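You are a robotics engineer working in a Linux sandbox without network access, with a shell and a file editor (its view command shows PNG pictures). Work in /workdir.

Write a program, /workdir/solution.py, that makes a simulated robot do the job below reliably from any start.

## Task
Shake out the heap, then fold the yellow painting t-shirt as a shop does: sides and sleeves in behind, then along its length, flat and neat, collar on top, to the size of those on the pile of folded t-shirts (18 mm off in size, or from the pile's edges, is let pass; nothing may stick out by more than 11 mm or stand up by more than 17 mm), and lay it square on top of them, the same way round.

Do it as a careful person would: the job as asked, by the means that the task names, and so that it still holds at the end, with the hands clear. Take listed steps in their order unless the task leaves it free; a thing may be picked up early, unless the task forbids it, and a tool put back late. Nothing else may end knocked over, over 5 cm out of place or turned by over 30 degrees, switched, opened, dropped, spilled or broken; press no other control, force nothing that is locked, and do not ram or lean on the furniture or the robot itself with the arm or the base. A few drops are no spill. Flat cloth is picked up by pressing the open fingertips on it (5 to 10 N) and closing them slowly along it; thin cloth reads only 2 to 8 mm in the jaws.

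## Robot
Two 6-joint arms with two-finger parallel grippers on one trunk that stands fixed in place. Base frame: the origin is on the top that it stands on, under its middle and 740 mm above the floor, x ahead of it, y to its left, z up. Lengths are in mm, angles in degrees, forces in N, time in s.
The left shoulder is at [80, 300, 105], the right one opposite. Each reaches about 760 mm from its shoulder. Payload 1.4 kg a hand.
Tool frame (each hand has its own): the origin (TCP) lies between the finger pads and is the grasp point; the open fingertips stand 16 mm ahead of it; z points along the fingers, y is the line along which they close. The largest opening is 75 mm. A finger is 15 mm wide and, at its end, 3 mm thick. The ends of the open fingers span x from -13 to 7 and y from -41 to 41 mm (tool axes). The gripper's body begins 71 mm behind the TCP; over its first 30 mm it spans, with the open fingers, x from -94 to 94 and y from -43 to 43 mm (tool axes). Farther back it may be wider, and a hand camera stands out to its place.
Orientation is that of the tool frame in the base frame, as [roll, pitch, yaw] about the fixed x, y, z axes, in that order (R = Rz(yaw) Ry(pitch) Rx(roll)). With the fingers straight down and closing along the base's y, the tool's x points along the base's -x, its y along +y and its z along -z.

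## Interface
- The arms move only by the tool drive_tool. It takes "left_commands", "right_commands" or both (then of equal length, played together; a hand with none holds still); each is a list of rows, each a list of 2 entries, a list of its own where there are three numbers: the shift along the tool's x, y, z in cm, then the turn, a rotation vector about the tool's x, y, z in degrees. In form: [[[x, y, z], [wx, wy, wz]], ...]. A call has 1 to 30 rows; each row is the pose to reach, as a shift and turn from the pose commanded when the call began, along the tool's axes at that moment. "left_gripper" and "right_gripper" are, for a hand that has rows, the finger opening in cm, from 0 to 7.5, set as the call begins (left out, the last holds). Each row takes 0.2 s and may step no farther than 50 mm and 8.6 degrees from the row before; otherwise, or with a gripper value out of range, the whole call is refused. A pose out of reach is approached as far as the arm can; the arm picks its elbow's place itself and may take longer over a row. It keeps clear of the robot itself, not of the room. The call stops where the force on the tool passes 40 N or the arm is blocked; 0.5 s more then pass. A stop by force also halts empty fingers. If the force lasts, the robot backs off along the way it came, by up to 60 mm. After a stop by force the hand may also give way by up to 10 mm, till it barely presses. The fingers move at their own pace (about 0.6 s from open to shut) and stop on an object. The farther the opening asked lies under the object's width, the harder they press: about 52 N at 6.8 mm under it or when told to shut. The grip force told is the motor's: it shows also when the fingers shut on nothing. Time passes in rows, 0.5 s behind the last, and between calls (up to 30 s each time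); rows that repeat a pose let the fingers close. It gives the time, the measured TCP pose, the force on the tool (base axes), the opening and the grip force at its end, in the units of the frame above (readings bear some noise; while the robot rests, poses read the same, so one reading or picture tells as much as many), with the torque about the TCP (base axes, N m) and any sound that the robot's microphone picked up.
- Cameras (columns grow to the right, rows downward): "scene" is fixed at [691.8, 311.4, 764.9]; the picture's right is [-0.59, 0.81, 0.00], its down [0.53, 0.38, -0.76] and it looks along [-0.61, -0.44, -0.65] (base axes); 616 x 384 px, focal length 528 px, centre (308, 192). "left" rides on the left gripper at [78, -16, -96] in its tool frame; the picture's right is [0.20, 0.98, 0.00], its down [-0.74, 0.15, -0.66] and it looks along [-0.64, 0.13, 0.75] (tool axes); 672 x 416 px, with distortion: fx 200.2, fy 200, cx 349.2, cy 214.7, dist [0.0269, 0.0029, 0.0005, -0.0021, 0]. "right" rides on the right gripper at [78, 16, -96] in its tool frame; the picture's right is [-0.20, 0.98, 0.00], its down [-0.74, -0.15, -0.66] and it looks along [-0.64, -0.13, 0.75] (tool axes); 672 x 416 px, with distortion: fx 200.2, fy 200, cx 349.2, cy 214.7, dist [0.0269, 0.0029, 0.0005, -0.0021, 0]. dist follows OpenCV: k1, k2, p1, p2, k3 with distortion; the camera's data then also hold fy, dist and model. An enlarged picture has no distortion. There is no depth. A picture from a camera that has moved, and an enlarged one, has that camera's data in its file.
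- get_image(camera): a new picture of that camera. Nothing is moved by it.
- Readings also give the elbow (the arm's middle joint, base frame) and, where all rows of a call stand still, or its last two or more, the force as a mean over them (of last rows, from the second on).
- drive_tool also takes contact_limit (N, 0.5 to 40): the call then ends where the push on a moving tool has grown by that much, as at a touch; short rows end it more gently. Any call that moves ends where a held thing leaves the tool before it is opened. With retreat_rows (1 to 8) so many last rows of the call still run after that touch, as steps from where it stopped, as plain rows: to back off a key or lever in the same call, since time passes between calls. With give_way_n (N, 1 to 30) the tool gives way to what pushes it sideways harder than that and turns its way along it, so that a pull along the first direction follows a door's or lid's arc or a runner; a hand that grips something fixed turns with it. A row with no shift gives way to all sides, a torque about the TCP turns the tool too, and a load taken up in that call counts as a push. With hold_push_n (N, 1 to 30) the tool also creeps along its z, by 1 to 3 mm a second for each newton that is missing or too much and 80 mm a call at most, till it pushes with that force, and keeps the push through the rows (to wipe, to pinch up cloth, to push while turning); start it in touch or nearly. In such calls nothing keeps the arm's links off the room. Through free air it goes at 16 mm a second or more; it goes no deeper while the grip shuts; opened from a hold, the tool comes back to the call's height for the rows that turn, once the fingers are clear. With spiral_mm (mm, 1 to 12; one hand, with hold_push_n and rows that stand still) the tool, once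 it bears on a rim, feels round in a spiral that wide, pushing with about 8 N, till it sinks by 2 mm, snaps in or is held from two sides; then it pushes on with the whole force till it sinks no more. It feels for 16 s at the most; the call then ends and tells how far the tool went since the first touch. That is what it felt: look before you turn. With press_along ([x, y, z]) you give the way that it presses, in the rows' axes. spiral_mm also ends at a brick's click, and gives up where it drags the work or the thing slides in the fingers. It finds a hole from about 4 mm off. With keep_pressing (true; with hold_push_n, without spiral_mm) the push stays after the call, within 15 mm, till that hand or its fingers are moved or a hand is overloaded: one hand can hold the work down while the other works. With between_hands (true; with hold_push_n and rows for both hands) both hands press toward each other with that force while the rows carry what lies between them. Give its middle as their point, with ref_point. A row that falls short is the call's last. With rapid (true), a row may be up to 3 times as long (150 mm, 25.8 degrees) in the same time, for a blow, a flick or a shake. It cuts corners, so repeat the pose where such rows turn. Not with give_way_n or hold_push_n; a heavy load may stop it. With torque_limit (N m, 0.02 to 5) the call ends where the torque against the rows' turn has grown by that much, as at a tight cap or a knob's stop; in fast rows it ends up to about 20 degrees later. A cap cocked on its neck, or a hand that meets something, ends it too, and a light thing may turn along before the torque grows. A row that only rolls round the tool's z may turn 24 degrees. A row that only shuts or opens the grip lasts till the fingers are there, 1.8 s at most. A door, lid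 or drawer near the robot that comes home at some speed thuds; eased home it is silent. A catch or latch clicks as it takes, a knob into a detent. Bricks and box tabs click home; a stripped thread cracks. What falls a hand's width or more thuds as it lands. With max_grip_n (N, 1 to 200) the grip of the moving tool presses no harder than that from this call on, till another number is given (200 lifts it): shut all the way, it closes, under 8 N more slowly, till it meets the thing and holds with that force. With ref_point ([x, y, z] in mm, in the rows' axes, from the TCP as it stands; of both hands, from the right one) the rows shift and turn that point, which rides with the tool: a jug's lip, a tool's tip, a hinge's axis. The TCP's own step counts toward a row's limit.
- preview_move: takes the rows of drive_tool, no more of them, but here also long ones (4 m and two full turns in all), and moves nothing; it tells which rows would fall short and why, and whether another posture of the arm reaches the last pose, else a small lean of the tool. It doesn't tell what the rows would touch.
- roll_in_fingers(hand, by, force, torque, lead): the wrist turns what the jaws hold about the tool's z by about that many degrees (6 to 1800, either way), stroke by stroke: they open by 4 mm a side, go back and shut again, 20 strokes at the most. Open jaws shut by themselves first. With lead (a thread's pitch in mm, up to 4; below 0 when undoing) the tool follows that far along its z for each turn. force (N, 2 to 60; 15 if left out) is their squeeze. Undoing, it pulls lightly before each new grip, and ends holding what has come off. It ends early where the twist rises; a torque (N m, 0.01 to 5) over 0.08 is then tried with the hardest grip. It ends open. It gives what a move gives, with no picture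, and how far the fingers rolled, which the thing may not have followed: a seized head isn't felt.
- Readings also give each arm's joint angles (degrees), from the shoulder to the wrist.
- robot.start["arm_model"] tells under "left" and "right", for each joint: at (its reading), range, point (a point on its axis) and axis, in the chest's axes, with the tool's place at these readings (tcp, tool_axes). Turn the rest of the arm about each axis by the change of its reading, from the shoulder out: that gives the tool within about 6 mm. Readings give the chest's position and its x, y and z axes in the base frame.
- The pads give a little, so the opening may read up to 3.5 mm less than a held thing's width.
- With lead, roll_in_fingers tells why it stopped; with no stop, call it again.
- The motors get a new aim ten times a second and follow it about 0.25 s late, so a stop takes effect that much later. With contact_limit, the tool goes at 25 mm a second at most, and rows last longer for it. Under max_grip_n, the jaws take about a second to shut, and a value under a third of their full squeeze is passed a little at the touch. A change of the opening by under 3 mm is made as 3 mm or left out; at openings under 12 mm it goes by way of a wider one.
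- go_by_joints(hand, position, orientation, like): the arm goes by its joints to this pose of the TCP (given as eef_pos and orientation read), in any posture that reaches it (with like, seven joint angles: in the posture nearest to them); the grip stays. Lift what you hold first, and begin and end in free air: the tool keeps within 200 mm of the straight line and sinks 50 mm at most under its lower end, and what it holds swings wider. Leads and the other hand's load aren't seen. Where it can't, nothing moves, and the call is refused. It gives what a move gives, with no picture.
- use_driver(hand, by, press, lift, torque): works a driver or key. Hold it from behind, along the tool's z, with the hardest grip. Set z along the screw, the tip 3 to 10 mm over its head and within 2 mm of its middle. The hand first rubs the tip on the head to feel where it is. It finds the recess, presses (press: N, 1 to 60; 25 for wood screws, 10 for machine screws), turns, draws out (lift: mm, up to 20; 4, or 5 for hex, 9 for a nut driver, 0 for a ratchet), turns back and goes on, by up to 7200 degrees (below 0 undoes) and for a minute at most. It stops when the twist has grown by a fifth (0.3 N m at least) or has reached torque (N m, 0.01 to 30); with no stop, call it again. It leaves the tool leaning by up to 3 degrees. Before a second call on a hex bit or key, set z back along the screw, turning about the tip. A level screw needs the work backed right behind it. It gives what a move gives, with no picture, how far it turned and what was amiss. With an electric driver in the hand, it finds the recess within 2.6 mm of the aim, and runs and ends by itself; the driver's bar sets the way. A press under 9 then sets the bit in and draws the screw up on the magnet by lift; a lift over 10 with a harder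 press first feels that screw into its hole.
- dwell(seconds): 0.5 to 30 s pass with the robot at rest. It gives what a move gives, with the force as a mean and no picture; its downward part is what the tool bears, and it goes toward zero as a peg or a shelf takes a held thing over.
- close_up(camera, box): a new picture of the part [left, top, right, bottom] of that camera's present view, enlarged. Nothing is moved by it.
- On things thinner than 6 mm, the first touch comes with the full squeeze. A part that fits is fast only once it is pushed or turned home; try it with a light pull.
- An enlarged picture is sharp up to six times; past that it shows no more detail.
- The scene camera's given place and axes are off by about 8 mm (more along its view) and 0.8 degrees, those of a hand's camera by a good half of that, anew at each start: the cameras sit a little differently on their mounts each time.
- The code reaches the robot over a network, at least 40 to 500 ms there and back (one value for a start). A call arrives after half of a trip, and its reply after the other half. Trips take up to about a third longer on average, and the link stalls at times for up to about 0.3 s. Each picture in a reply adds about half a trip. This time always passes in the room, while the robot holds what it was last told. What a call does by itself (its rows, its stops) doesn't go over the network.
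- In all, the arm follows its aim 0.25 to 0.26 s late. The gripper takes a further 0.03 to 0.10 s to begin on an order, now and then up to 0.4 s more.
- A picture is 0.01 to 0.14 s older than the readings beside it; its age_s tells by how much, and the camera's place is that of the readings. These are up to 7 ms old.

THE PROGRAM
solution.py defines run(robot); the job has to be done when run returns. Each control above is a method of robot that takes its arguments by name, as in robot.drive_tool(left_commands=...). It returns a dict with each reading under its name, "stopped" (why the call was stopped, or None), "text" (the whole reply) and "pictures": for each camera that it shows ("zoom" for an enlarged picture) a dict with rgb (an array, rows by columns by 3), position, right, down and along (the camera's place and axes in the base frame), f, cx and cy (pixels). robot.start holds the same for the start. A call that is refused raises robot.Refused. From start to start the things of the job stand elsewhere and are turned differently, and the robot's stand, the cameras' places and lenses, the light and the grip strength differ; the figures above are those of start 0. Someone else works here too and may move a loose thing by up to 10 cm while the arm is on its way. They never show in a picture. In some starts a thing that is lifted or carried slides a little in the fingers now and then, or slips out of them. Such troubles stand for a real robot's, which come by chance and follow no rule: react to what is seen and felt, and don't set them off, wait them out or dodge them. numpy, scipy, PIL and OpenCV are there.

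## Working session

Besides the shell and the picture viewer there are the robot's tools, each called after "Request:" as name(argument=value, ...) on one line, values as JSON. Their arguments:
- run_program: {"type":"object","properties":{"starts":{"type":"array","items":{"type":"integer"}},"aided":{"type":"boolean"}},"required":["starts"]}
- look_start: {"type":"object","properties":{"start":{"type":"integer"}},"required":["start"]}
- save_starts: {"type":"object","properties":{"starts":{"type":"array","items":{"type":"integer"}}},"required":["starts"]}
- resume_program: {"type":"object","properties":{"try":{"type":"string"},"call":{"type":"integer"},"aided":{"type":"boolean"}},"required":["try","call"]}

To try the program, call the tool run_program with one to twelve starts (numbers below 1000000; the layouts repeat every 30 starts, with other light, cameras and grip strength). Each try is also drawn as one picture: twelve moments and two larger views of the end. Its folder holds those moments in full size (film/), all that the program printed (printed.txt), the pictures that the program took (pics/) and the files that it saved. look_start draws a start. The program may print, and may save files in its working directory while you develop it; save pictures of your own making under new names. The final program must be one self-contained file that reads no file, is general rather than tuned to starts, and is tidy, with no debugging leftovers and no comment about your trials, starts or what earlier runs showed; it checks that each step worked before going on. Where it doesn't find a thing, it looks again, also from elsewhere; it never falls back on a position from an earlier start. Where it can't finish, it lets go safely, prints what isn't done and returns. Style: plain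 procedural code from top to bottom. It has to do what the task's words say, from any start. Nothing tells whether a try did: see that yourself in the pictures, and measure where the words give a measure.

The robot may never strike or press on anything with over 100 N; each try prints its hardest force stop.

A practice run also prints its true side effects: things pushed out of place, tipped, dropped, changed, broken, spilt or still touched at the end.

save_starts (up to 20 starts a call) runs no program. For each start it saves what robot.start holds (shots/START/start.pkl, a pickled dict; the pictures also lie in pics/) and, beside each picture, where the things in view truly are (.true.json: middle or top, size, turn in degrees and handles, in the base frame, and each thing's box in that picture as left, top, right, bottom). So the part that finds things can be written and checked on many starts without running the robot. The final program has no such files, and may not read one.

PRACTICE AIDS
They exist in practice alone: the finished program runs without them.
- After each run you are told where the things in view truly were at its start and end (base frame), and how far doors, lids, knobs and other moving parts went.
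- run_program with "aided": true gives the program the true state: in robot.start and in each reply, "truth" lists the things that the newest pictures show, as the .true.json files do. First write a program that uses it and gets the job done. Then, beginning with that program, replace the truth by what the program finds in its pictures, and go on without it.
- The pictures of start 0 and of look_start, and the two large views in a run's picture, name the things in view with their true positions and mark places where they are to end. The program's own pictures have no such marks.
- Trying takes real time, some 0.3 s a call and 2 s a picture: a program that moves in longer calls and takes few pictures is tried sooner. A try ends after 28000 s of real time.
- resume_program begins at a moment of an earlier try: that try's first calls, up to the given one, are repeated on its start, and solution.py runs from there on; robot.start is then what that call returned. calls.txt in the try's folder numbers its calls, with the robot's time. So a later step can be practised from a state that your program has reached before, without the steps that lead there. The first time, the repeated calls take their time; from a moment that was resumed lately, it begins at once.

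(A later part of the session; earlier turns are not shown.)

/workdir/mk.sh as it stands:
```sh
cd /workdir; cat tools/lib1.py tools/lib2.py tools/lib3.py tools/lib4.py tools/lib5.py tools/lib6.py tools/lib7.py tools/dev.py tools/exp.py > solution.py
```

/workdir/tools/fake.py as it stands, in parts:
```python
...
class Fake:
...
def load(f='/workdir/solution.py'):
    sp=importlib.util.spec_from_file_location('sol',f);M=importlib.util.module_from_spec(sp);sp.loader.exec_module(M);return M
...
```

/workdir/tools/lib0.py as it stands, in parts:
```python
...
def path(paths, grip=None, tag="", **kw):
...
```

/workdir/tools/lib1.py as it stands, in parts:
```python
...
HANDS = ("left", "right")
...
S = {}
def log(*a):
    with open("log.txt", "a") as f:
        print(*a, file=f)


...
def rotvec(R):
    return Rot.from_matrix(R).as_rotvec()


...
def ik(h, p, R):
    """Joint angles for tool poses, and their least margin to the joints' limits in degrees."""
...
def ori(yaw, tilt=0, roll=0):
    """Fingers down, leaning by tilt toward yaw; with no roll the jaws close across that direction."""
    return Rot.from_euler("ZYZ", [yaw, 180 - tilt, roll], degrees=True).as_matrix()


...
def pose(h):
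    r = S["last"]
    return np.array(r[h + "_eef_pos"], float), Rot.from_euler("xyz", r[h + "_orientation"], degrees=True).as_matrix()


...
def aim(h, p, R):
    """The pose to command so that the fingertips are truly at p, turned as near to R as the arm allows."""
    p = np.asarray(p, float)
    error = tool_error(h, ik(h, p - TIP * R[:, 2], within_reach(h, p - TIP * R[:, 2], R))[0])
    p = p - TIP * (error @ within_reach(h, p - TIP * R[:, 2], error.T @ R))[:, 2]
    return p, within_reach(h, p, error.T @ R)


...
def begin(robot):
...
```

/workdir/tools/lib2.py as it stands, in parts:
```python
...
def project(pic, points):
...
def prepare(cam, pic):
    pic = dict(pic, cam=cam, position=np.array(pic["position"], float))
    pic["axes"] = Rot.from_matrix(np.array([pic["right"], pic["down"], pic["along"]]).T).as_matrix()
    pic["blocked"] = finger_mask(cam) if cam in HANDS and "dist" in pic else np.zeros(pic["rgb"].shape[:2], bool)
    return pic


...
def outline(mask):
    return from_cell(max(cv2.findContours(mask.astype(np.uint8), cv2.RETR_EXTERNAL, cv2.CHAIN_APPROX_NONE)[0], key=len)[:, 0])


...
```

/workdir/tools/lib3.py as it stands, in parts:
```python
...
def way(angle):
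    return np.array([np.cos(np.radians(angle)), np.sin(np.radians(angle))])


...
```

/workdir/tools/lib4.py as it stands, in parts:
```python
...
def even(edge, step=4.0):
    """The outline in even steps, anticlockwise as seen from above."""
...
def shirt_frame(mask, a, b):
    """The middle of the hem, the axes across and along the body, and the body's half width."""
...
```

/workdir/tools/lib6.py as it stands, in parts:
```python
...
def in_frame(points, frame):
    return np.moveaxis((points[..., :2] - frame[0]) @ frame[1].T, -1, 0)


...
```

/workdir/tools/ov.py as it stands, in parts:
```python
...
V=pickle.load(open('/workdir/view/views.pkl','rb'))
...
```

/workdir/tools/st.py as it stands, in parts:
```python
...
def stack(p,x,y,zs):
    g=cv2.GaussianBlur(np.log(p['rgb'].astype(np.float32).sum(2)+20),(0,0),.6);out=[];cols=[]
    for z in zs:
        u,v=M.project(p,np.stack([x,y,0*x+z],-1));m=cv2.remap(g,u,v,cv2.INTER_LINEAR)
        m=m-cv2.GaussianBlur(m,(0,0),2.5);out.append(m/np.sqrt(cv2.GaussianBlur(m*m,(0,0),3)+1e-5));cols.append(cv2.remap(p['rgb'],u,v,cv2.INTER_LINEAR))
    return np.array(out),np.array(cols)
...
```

View /workdir/view/a.png

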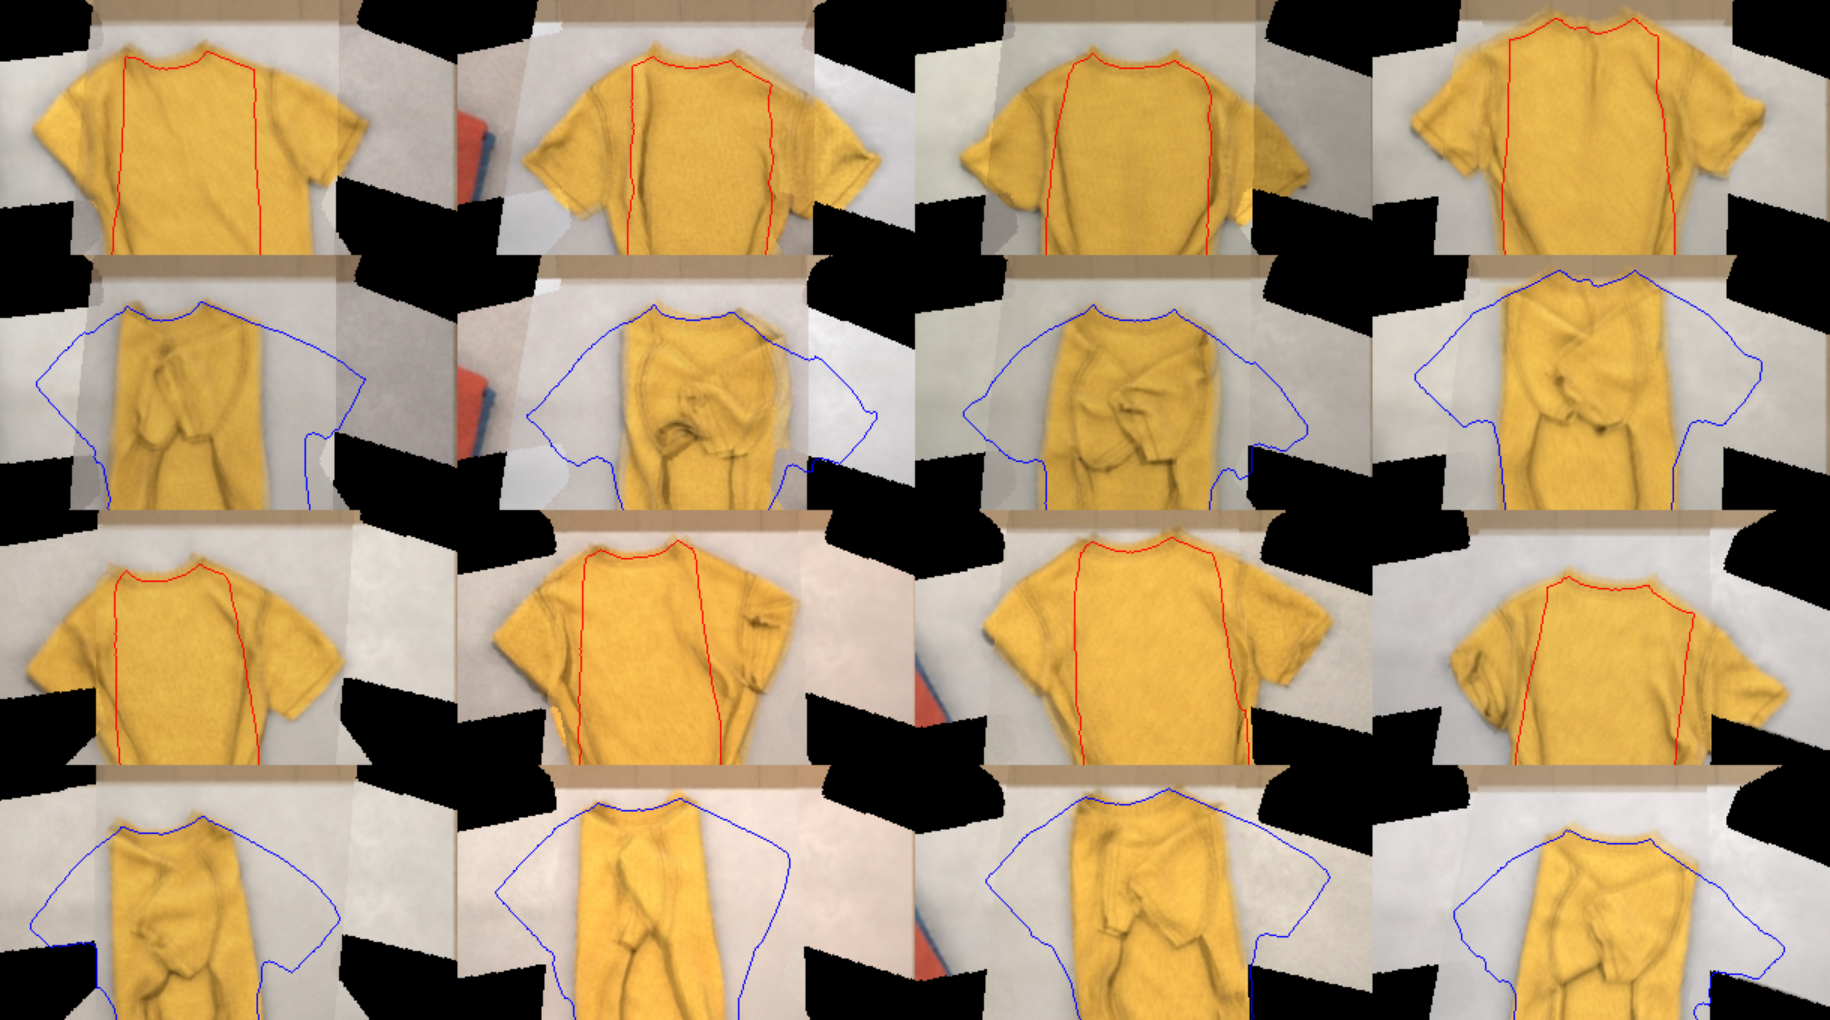

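```bash
cd /workdir; cat > /tmp/pv4.py <<'F'
import sys;sys.path.insert(0,'/workdir/tools')
import fake,pickle,numpy as np,time
from scipy.spatial.transform import Rotation as Rot
M=fake.load();F=fake.Fake(M,0);M.begin(F)
print(M.S['arm']['left']['range'])
piles=pickle.load(open('/tmp/piles.pkl','rb'))
pic=M.prepare('left',F.start['pictures']['left']);p0,R0=M.pose('left')
off=R0.T@(pic['position']-p0);A=R0.T@pic['axes'];print(off,A)
g=np.stack(np.meshgrid(np.arange(-60,91,10),np.arange(10,91,8),np.arange(-130,131,10)),-1).reshape(-1,3)
Rs=Rot.from_euler('ZYZ',np.c_[g[:,0],180-g[:,1],g[:,2]],degrees=True).as_matrix()
def best(cam,pts):
    p=cam-Rs@off;q,m=M.ik('left',p,Rs);ok=m>5
    R=Rs[ok];q=q[ok]
    if not len(R): return None
    loc=np.einsum('nji,kj->nki',R,pts-cam)
    u,v=M.project(dict(pic,position=np.zeros(3),axes=A),loc)
    ins=(u>4)&(u<667)&(v>5)&(v<410);vis=ins&~pic['blocked'][np.clip(v,0,415).astype(int),np.clip(u,0,671).astype(int)]
    c=(loc@A)[...,2]/np.linalg.norm(loc,axis=2)
    s=vis.mean(1)+.3*c.min(1);k=s.argmax()
    return g[ok][k].tolist(),np.int32(q[k]).tolist(),round(vis[k].mean(),2),round(np.degrees(np.arccos(c[k].min())))
for n in (0,5,15,22,29):
    c,ang=piles[n];ax=np.array([M.way(ang+90),M.way(ang)])
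    t=np.linspace(-1,1,7);pts=np.c_[c+np.stack(np.meshgrid(t*130,t*145),-1).reshape(-1,2)@ax,np.full(49,50)]
    print(n,c,ang)
    for z in (400,450):
      for su,sv in ((1,1),(-1,-1),(1,-1),(-1,1)):
        t0=time.time();print('  ',z,su,sv,best(np.r_[c+np.array([su*100,sv*115])@ax,z],pts),round(time.time()-t0,2))
F
python /tmp/pv4.py
```

```text
[[-148.  173.]
 [ -88.  118.]
 [   2.  175.]
 [ -88.   88.]
 [   2.  178.]
 [-118.  118.]]
[ 79.46958107 -16.93175418 -97.29378904] [[ 0.20410621 -0.73810036 -0.64307738]
 [ 0.97894773  0.1548385   0.13299016]
 [ 0.00141305 -0.65668326  0.75416517]]
0 [357.0, 412.0] 7.0
   400 1 1 ([20, 34, -130], [-45, 19, 56, 72, 76, 108], np.float64(0.76), 59) 0.01
   400 -1 -1 ([10, 42, -120], [-45, -37, 106, 75, 67, 92], np.float64(0.94), 42) 0.01
   400 1 -1 ([30, 34, 120], [-19, -21, 91, 76, 95, -111], np.float64(0.84), 49) 0.01
   400 -1 1 ([40, 34, -90], [-16, 11, 56, 80, 103, 110], np.float64(0.8), 56) 0.01
   450 1 1 ([20, 42, -130], [-45, 22, 44, 73, 73, 110], np.float64(0.73), 61) 0.01
   450 -1 -1 ([10, 50, -90], [-44, -20, 77, 77, 64, 66], np.float64(0.96), 60) 0.01
   450 1 -1 ([20, 42, 110], [-21, -17, 75, 80, 88, -111], np.float64(0.9), 57) 0.01
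   450 -1 1 ([40, 50, -90], [-15, 9, 53, 70, 108, 106], np.float64(0.78), 66) 0.0
5 [380.0, 424.0] -1.0
   400 1 1 ([20, 34, -130], [-41, 27, 45, 74, 78, 112], np.float64(0.78), 57) 0.0
   400 -1 -1 ([10, 42, -130], [-49, -37, 108, 73, 64, 98], np.float64(0.96), 44) 0.01
   400 1 -1 ([20, 34, 100], [-24, -7, 75, 78, 87, -103], np.float64(0.86), 59) 0.01
   400 -1 1 ([40, 34, -90], [-14, 13, 53, 81, 103, 111], np.float64(0.78), 52) 0.01
   450 1 1 ([40, 50, -110], [-39, 24, 42, 63, 90, 110], np.float64(0.53), 72) 0.0
   450 -1 -1 ([30, 42, -120], [-42, -35, 91, 82, 81, 110], np.float64(0.96), 51) 0.01
   450 1 -1 ([10, 50, -130], [-74, 5, 69, 77, 46, 76], np.float64(0.9), 58) 0.01
   450 -1 1 ([40, 50, -90], [-13, 11, 50, 71, 109, 107], np.float64(0.8), 62) 0.0
15 [329.0, 342.0] 27.0
   400 1 1 ([20, 26, -130], [-49, 5, 69, 82, 77, 103], np.float64(0.86), 61) 0.01
   400 -1 -1 ([20, 42, -90], [1, -32, 94, 78, 104, 106], np.float64(0.92), 56) 0.01
   400 1 -1 ([10, 58, -130], [-89, -29, 111, 82, 33, 58], np.float64(0.9), 59) 0.01
   400 -1 1 ([20, 34, -100], [-16, 10, 61, 74, 91, 102], np.float64(0.73), 67) 0.01
   450 1 1 ([0, 42, -130], [-51, 17, 50, 82, 58, 86], np.float64(0.8), 66) 0.01
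   450 -1 -1 ([20, 50, -90], [2, -28, 81, 78, 107, 105], np.float64(0.94), 60) 0.01
   450 1 -1 ([20, 58, 110], [32, -30, 87, 78, 132, -75], np.float64(0.92), 67) 0.01
   450 -1 1 ([30, 42, -100], [-13, 9, 53, 76, 100, 112], np.float64(0.73), 66) 0.0
22 [334.0, 450.0] -21.0
   400 1 1 ([20, 34, -120], [-42, 25, 45, 76, 77, 101], np.float64(0.71), 61) 0.01
   400 -1 -1 ([40, 50, -130], [-95, -43, 113, 75, 50, 86], np.float64(0.94), 58) 0.01
   400 1 -1 ([20, 34, 90], [-35, 3, 60, 82, 81, -103], np.float64(0.78), 62) 0.01
   400 -1 1 ([40, 42, -80], [-19, -6, 75, 70, 103, 95], np.float64(0.88), 62) 0.01
   450 1 1 ([40, 42, -110], [-39, 23, 38, 76, 90, 110], np.float64(0.71), 65) 0.0
   450 -1 -1 ([40, 58, -120], [-94, -36, 101, 72, 46, 83], np.float64(0.94), 61) 0.01
   450 1 -1 ([50, 34, -130], [-75, 0, 67, 81, 76, 108], np.float64(0.86), 64) 0.01
   450 -1 1 ([20, 42, -90], [-24, 4, 54, 78, 87, 86], np.float64(0.86), 56) 0.01
29 [334.0, 375.0] 16.0
   400 1 1 ([10, 34, -130], [-49, 15, 62, 74, 69, 95], np.float64(0.78), 64) 0.01
   400 -1 -1 ([10, 42, -120], [-19, -44, 108, 74, 83, 112], np.float64(0.88), 38) 0.01
   400 1 -1 ([0, 58, -130], [-82, -11, 99, 80, 32, 53], np.float64(0.9), 60) 0.01
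   400 -1 1 ([40, 34, -90], [-13, 7, 60, 80, 104, 112], np.float64(0.8), 60) 0.01
   450 1 1 ([10, 42, -130], [-49, 17, 51, 76, 65, 98], np.float64(0.78), 64) 0.01
   450 -1 -1 ([20, 50, -90], [-24, -30, 83, 77, 86, 86], np.float64(0.98), 60) 0.01
   450 1 -1 ([30, 50, -130], [-91, -24, 93, 80, 47, 80], np.float64(0.9), 58) 0.01
   450 -1 1 ([20, 42, -100], [-17, 13, 48, 76, 91, 101], np.float64(0.73), 66) 0.0
```

```bash
cd /workdir; cp tools/exp.py tools/exp021.py; cat > tools/exp.py <<'F'


def job():
    for h, s in zip(HANDS, (1, -1)):
        for yaw in (-90, -70):
            for x, y in ((120, 185), (138, 185), (155, 185), (175, 185), (100, 160), (130, 160), (183, 235), (200, 235), (110, 130)):
                p0, R0 = S["cmd"][h]
                p, R = aim(h, [x, s * y, 8], ori(s * yaw))
                rows = [[(R0.T @ (q - p0) / 10).tolist(), np.degrees(rotvec(R0.T @ R)).tolist()] for q in (np.array([260, s * y, 80]), p)]
                r = S["robot"].preview_move(**{h + "_commands": rows})
                log(h, yaw, x, y, ik(h, p, R)[0].round(), r["text"][:230].replace("\n", " "))


def run(robot):
    begin(robot)
    try:
        job()
    except Exception:
        import traceback
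        log(traceback.format_exc())
    log("END", S["last"]["clock"], time.strftime("%X"))
F
sh mk.sh; cat > /tmp/ln.py <<'F'
import sys;sys.path.insert(0,'/workdir/tools')
from ov import *
for k,d in V.items():
    if k.endswith('_in') and d['held'] and len(d['held'])==2:
        f=M.shirt_frame(d['mask'],d['held']['left'],d['held']['right'])
        if not f or f[2]<145: continue
        u,v=M.in_frame(M.even(M.outline(d['mask']),2),f)
        T=d['T'];nu,nv=M.in_frame(np.array(T['neck']),f);cu,cv=M.in_frame(np.array(T['own_corners']),f)
        pit=[v[(s*u>f[2]+14)&(v>150)].min() if ((s*u>f[2]+14)&(v>150)).any() else 0 for s in (1,-1)]
        print(k,'x0',round(f[0][0]),'half',round(f[2]),'vmax',round(v.max()),'neck',round(float(nv)),T['neck'][2],'hemc',np.int32(cv[:2]),'pit',np.int32(pit),'cuff',np.int32(cu[2:]),np.int32(cv[2:]),T['lies_open'],T['top_z'])
F
python /tmp/ln.py
```

```text
021/24/05_in x0 122 half 164 vmax 435 neck 424 2.0 hemc [  6 -21] pit [285 263] cuff [ 166 -238] [375 347] 0.86 24.0
021/25/07_in x0 166 half 155 vmax 413 neck 410 -18.0 hemc [-10 -33] pit [  0 264] cuff [ 159 -245] [364 347] 0.82 38.0
021/25/09_in x0 152 half 163 vmax 426 neck 423 -13.0 hemc [-11 -27] pit [246 265] cuff [ 252 -207] [340 367] 0.89 42.0
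021/26/06_in x0 119 half 160 vmax 432 neck 418 2.0 hemc [ 38 -44] pit [240 269] cuff [ 238 -198] [323 357] 0.8 46.0
021/26/08_in x0 118 half 174 vmax 431 neck 414 2.0 hemc [57 11] pit [220 249] cuff [ 273 -248] [300 339] 0.88 34.0
021/27/08_in x0 146 half 155 vmax 362 neck 289 2.0 hemc [157 -83] pit [150 189] cuff [-204   97] [254 289] 0.63 38.0
021/29/05_in x0 123 half 169 vmax 456 neck 466 3.0 hemc [11 21] pit [296 286] cuff [ 237 -256] [386 370] 0.92 24.0
021/30/04_in x0 122 half 166 vmax 454 neck 441 2.0 hemc [-4  1] pit [254 265] cuff [-239  246] [344 341] 0.9 32.0
021/30/08_in x0 97 half 162 vmax 449 neck 426 2.0 hemc [ 24 -22] pit [278 267] cuff [ 188 -250] [357 346] 0.86 42.0
021/30/10_in x0 102 half 170 vmax 433 neck 416 2.0 hemc [-35  25] pit [265 244] cuff [ 188 -253] [358 321] 0.88 30.0
021/31/07_in x0 111 half 168 vmax 458 neck 464 -22.0 hemc [17  3] pit [337 302] cuff [-174  167] [396 398] 0.87 36.0
021/31/09_in x0 82 half 153 vmax 437 neck 432 7.0 hemc [64 34] pit [224 266] cuff [ 238 -123] [312 360] 0.77 35.0
021/31/11_in x0 113 half 171 vmax 462 neck 451 1.0 hemc [ 6 29] pit [315 304] cuff [ 180 -144] [383 370] 0.84 30.0
021/32/04_in x0 88 half 157 vmax 456 neck 455 2.0 hemc [-5 31] pit [254 287] cuff [-137  244] [395 342] 0.83 26.0
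021/33/05_in x0 108 half 164 vmax 469 neck 467 5.0 hemc [-7 20] pit [267 282] cuff [-219  223] [373 364] 0.89 33.0
021/45/05_in x0 152 half 155 vmax 431 neck 429 -29.0 hemc [37 11] pit [311 294] cuff [-139  187] [354 353] 0.74 49.0
021/45/07_in x0 172 half 168 vmax 406 neck 405 -20.0 hemc [52 32] pit [  0 228] cuff [ 108 -206] [362 314] 0.74 28.0
021/45/11_in x0 160 half 175 vmax 428 neck 411 -53.0 hemc [-9 24] pit [395 270] cuff [ 174 -262] [418 352] 0.85 25.0
021/52/06_in x0 117 half 171 vmax 446 neck 458 -34.0 hemc [19 14] pit [305 298] cuff [-181  178] [387 410] 0.89 25.0
021/52/08_in x0 85 half 154 vmax 427 neck 430 5.0 hemc [88 14] pit [239 253] cuff [ 165 -122] [330 358] 0.75 33.0
021/52/10_in x0 120 half 174 vmax 408 neck 410 2.0 hemc [71  5] pit [216 229] cuff [ 202 -207] [310 331] 0.78 50.0
```

Request:
run_program(starts=[0], aided=true)

```text
start 0: the program ran to its end; ended at 13 s after 36 calls; force stops 0; side effects: none; picture: runs/022_start0/film.png
truly, at the start (base frame, mm): yellow painting t-shirt middle [245.0, 61.0, 35.0], its own corners (two of the hem, then the upper outer ends) [[250.0, 142.0, 2.0], [268.0, 66.0, 1.0], [147.0, 44.0, 1.0], [318.0, 122.0, 3.0]], the middle of its top edge [192.0, -30.0, 2.0], 17% lying open; folded red t-shirt middle [357.0, 412.0, 31.0], turned 97.0 degrees; folded blue t-shirt middle [345.0, 401.0, 10.0], turned 95.0 degrees
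truly, at the end (base frame, mm): yellow painting t-shirt middle [245.0, 61.0, 35.0], its own corners (two of the hem, then the upper outer ends) [[250.0, 142.0, 2.0], [268.0, 66.0, 1.0], [147.0, 44.0, 1.0], [318.0, 122.0, 3.0]], the middle of its top edge [192.0, -30.0, 2.0], 17% lying open; folded red t-shirt middle [357.0, 412.0, 31.0], turned 97.0 degrees; folded blue t-shirt middle [345.0, 401.0, 10.0], turned 95.0 degrees
```

```bash
cd /workdir; cat runs/022_start0/log.txt | cut -c1-260
```

```text
left -90 120 185 [ 69. -18. 143.  56.  90. -21.] left hand would fall short: row 2 (row 2: the arm would meet the robot's body; short by 25.0 mm and 0.0 degrees; no clear posture reaches the last pose from here; it does with the tool turned by [30.0, 0.0, 0.0]
left -90 138 185 [ 64. -16. 142.  55.  90. -26.] left hand would fall short: row 2 (row 2: the arm would meet the robot's body; short by 8.0 mm and 0.0 degrees; no clear posture reaches the last pose from here; it does with the tool turned by [0.0, 15.0, 0.0] 
left -90 155 185 [ 59. -14. 141.  54.  90. -31.] every row is in reach
left -90 175 185 [ 54. -11. 139.  54.  90. -36.] every row is in reach
left -90 100 160 [ 78. -13. 140.  54.  90. -12.] left hand would fall short: row 2 (row 2: the arm would meet the robot's body; short by 29.0 mm and 0.0 degrees; no clear posture reaches the last pose from here; it does with the tool turned by [11.0, 11.0, 0.0
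left -90 130 160 [ 69. -11. 138.  54.  90. -21.] every row is in reach
left -90 183 235 [ 42. -19. 144.  56.  90. -48.] every row is in reach
left -90 200 235 [ 38. -16. 142.  55.  90. -52.] every row is in reach
left -90 110 130 [ 77.  -6. 134.  53.  90. -13.] every row is in reach
left -70 120 185 [ 64. -17. 143.  55.  90.  -6.] left hand would fall short: row 2 (row 2: the arm would meet the robot's body; short by 48.0 mm and 0.0 degrees; no clear posture reaches the last pose from here; it does with the tool turned by [13.0, 27.0, 0.0
left -70 138 185 [ 59. -15. 141.  55.  90. -11.] left hand would fall short: row 2 (row 2: the arm would meet the robot's body; short by 32.0 mm and 0.0 degrees; no clear posture reaches the last pose from here; it does with the tool turned by [6.0, 14.0, 0.0]
left -70 155 185 [ 55. -13. 139.  54.  90. -15.] left hand would fall short: row 2 (row 2: the arm would meet the robot's body; short by 16.0 mm and 0.0 degrees; no clear posture reaches the last pose from here; it does with the tool turned by [-5.0, 14.0, 0.0
left -70 175 185 [ 50. -10. 137.  53.  90. -20.] every row is in reach
left -70 100 160 [ 73. -13. 140.  54.  90.   3.] left hand would fall short: row 2 (row 2: the arm would meet the robot's body; short by 42.0 mm and 0.0 degrees; no clear posture reaches the last pose from here; it does with the tool turned by [6.0, 14.0, 0.0]
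left -70 130 160 [ 65. -10. 138.  53.  90.  -5.] left hand would fall short: row 2 (row 2: the arm would meet the robot's body; short by 15.0 mm and 0.0 degrees; no clear posture reaches the last pose from here; it does with the tool turned by [-5.0, 14.0, 0.0
left -70 183 235 [ 38. -17. 142.  55.  90. -32.] every row is in reach
left -70 200 235 [ 34. -13. 140.  54.  90. -36.] every row is in reach
left -70 110 130 [ 73.  -6. 134.  53.  90.   3.] every row is in reach
right -90 120 185 [ 69. -18. 143.  56.  90. -21.] right hand would fall short: row 2 (row 2: the arm would meet the robot's body; short by 25.0 mm and 0.0 degrees; no clear posture reaches the last pose from here; it does with the tool turned by [-30.0, 0.0, 0
right -90 138 185 [ 64. -16. 142.  55.  90. -26.] right hand would fall short: row 2 (row 2: the arm would meet the robot's body; short by 8.0 mm and 0.0 degrees; no clear posture reaches the last pose from here; it does with the tool turned by [-15.0, 0.0, 0.
right -90 155 185 [ 59. -14. 141.  54.  90. -31.] every row is in reach
right -90 175 185 [ 54. -11. 139.  54.  90. -36.] every row is in reach
right -90 100 160 [ 78. -13. 140.  54.  90. -12.] right hand would fall short: row 2 (row 2: the arm would meet the robot's body; short by 31.0 mm and 0.0 degrees; no clear posture reaches the last pose from here; it does with the tool turned by [-15.0, 0.0, 0
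right -90 130 160 [ 69. -11. 138.  54.  90. -21.] right hand would fall short: row 2 (row 2: the arm would meet the robot's body; short by 3.0 mm and 0.0 degrees; no clear posture reaches the last pose from here; it does with the tool turned by [-11.0, -11.0, 
right -90 183 235 [ 42. -19. 144.  56.  90. -48.] every row is in reach
right -90 200 235 [ 38. -16. 142.  55.  90. -52.] every row is in reach
right -90 110 130 [ 77.  -6. 134.  53.  90. -13.] every row is in reach
right -70 120 185 [ 64. -17. 143.  55.  90.  -6.] right hand would fall short: row 2 (row 2: the arm would meet the robot's body; short by 48.0 mm and 0.0 degrees; no clear posture reaches the last pose from here; it does with the tool turned by [-27.0, -13.0,
right -70 138 185 [ 59. -15. 141.  55.  90. -11.] right hand would fall short: row 2 (row 2: the arm would meet the robot's body; short by 30.0 mm and 0.0 degrees; no clear posture reaches the last pose from here; it does with the tool turned by [-14.0, 5.0, 0
right -70 155 185 [ 55. -13. 139.  54.  90. -15.] right hand would fall short: row 2 (row 2: the arm would meet the robot's body; short by 15.0 mm and 0.0 degrees; no clear posture reaches the last pose from here; it does with the tool turned by [-14.0, 5.0, 0
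right -70 175 185 [ 50. -10. 137.  53.  90. -20.] every row is in reach
right -70 100 160 [ 73. -13. 140.  54.  90.   3.] right hand would fall short: row 2 (row 2: the arm would meet the robot's body; short by 41.0 mm and 0.0 degrees; no clear posture reaches the last pose from here; it does with the tool turned by [-5.0, -14.0, 
right -70 130 160 [ 65. -10. 138.  53.  90.  -5.] right hand would fall short: row 2 (row 2: the arm would meet the robot's body; short by 15.0 mm and 0.0 degrees; no clear posture reaches the last pose from here; it does with the tool turned by [-14.0, -6.0, 
right -70 183 235 [ 38. -17. 142.  55.  90. -32.] every row is in reach
right -70 200 235 [ 34. -13. 140.  54.  90. -36.] every row is in reach
right -70 110 130 [ 73.  -6. 134.  53.  90.   3.] every row is in reach
END 0.0 14:00:02
```

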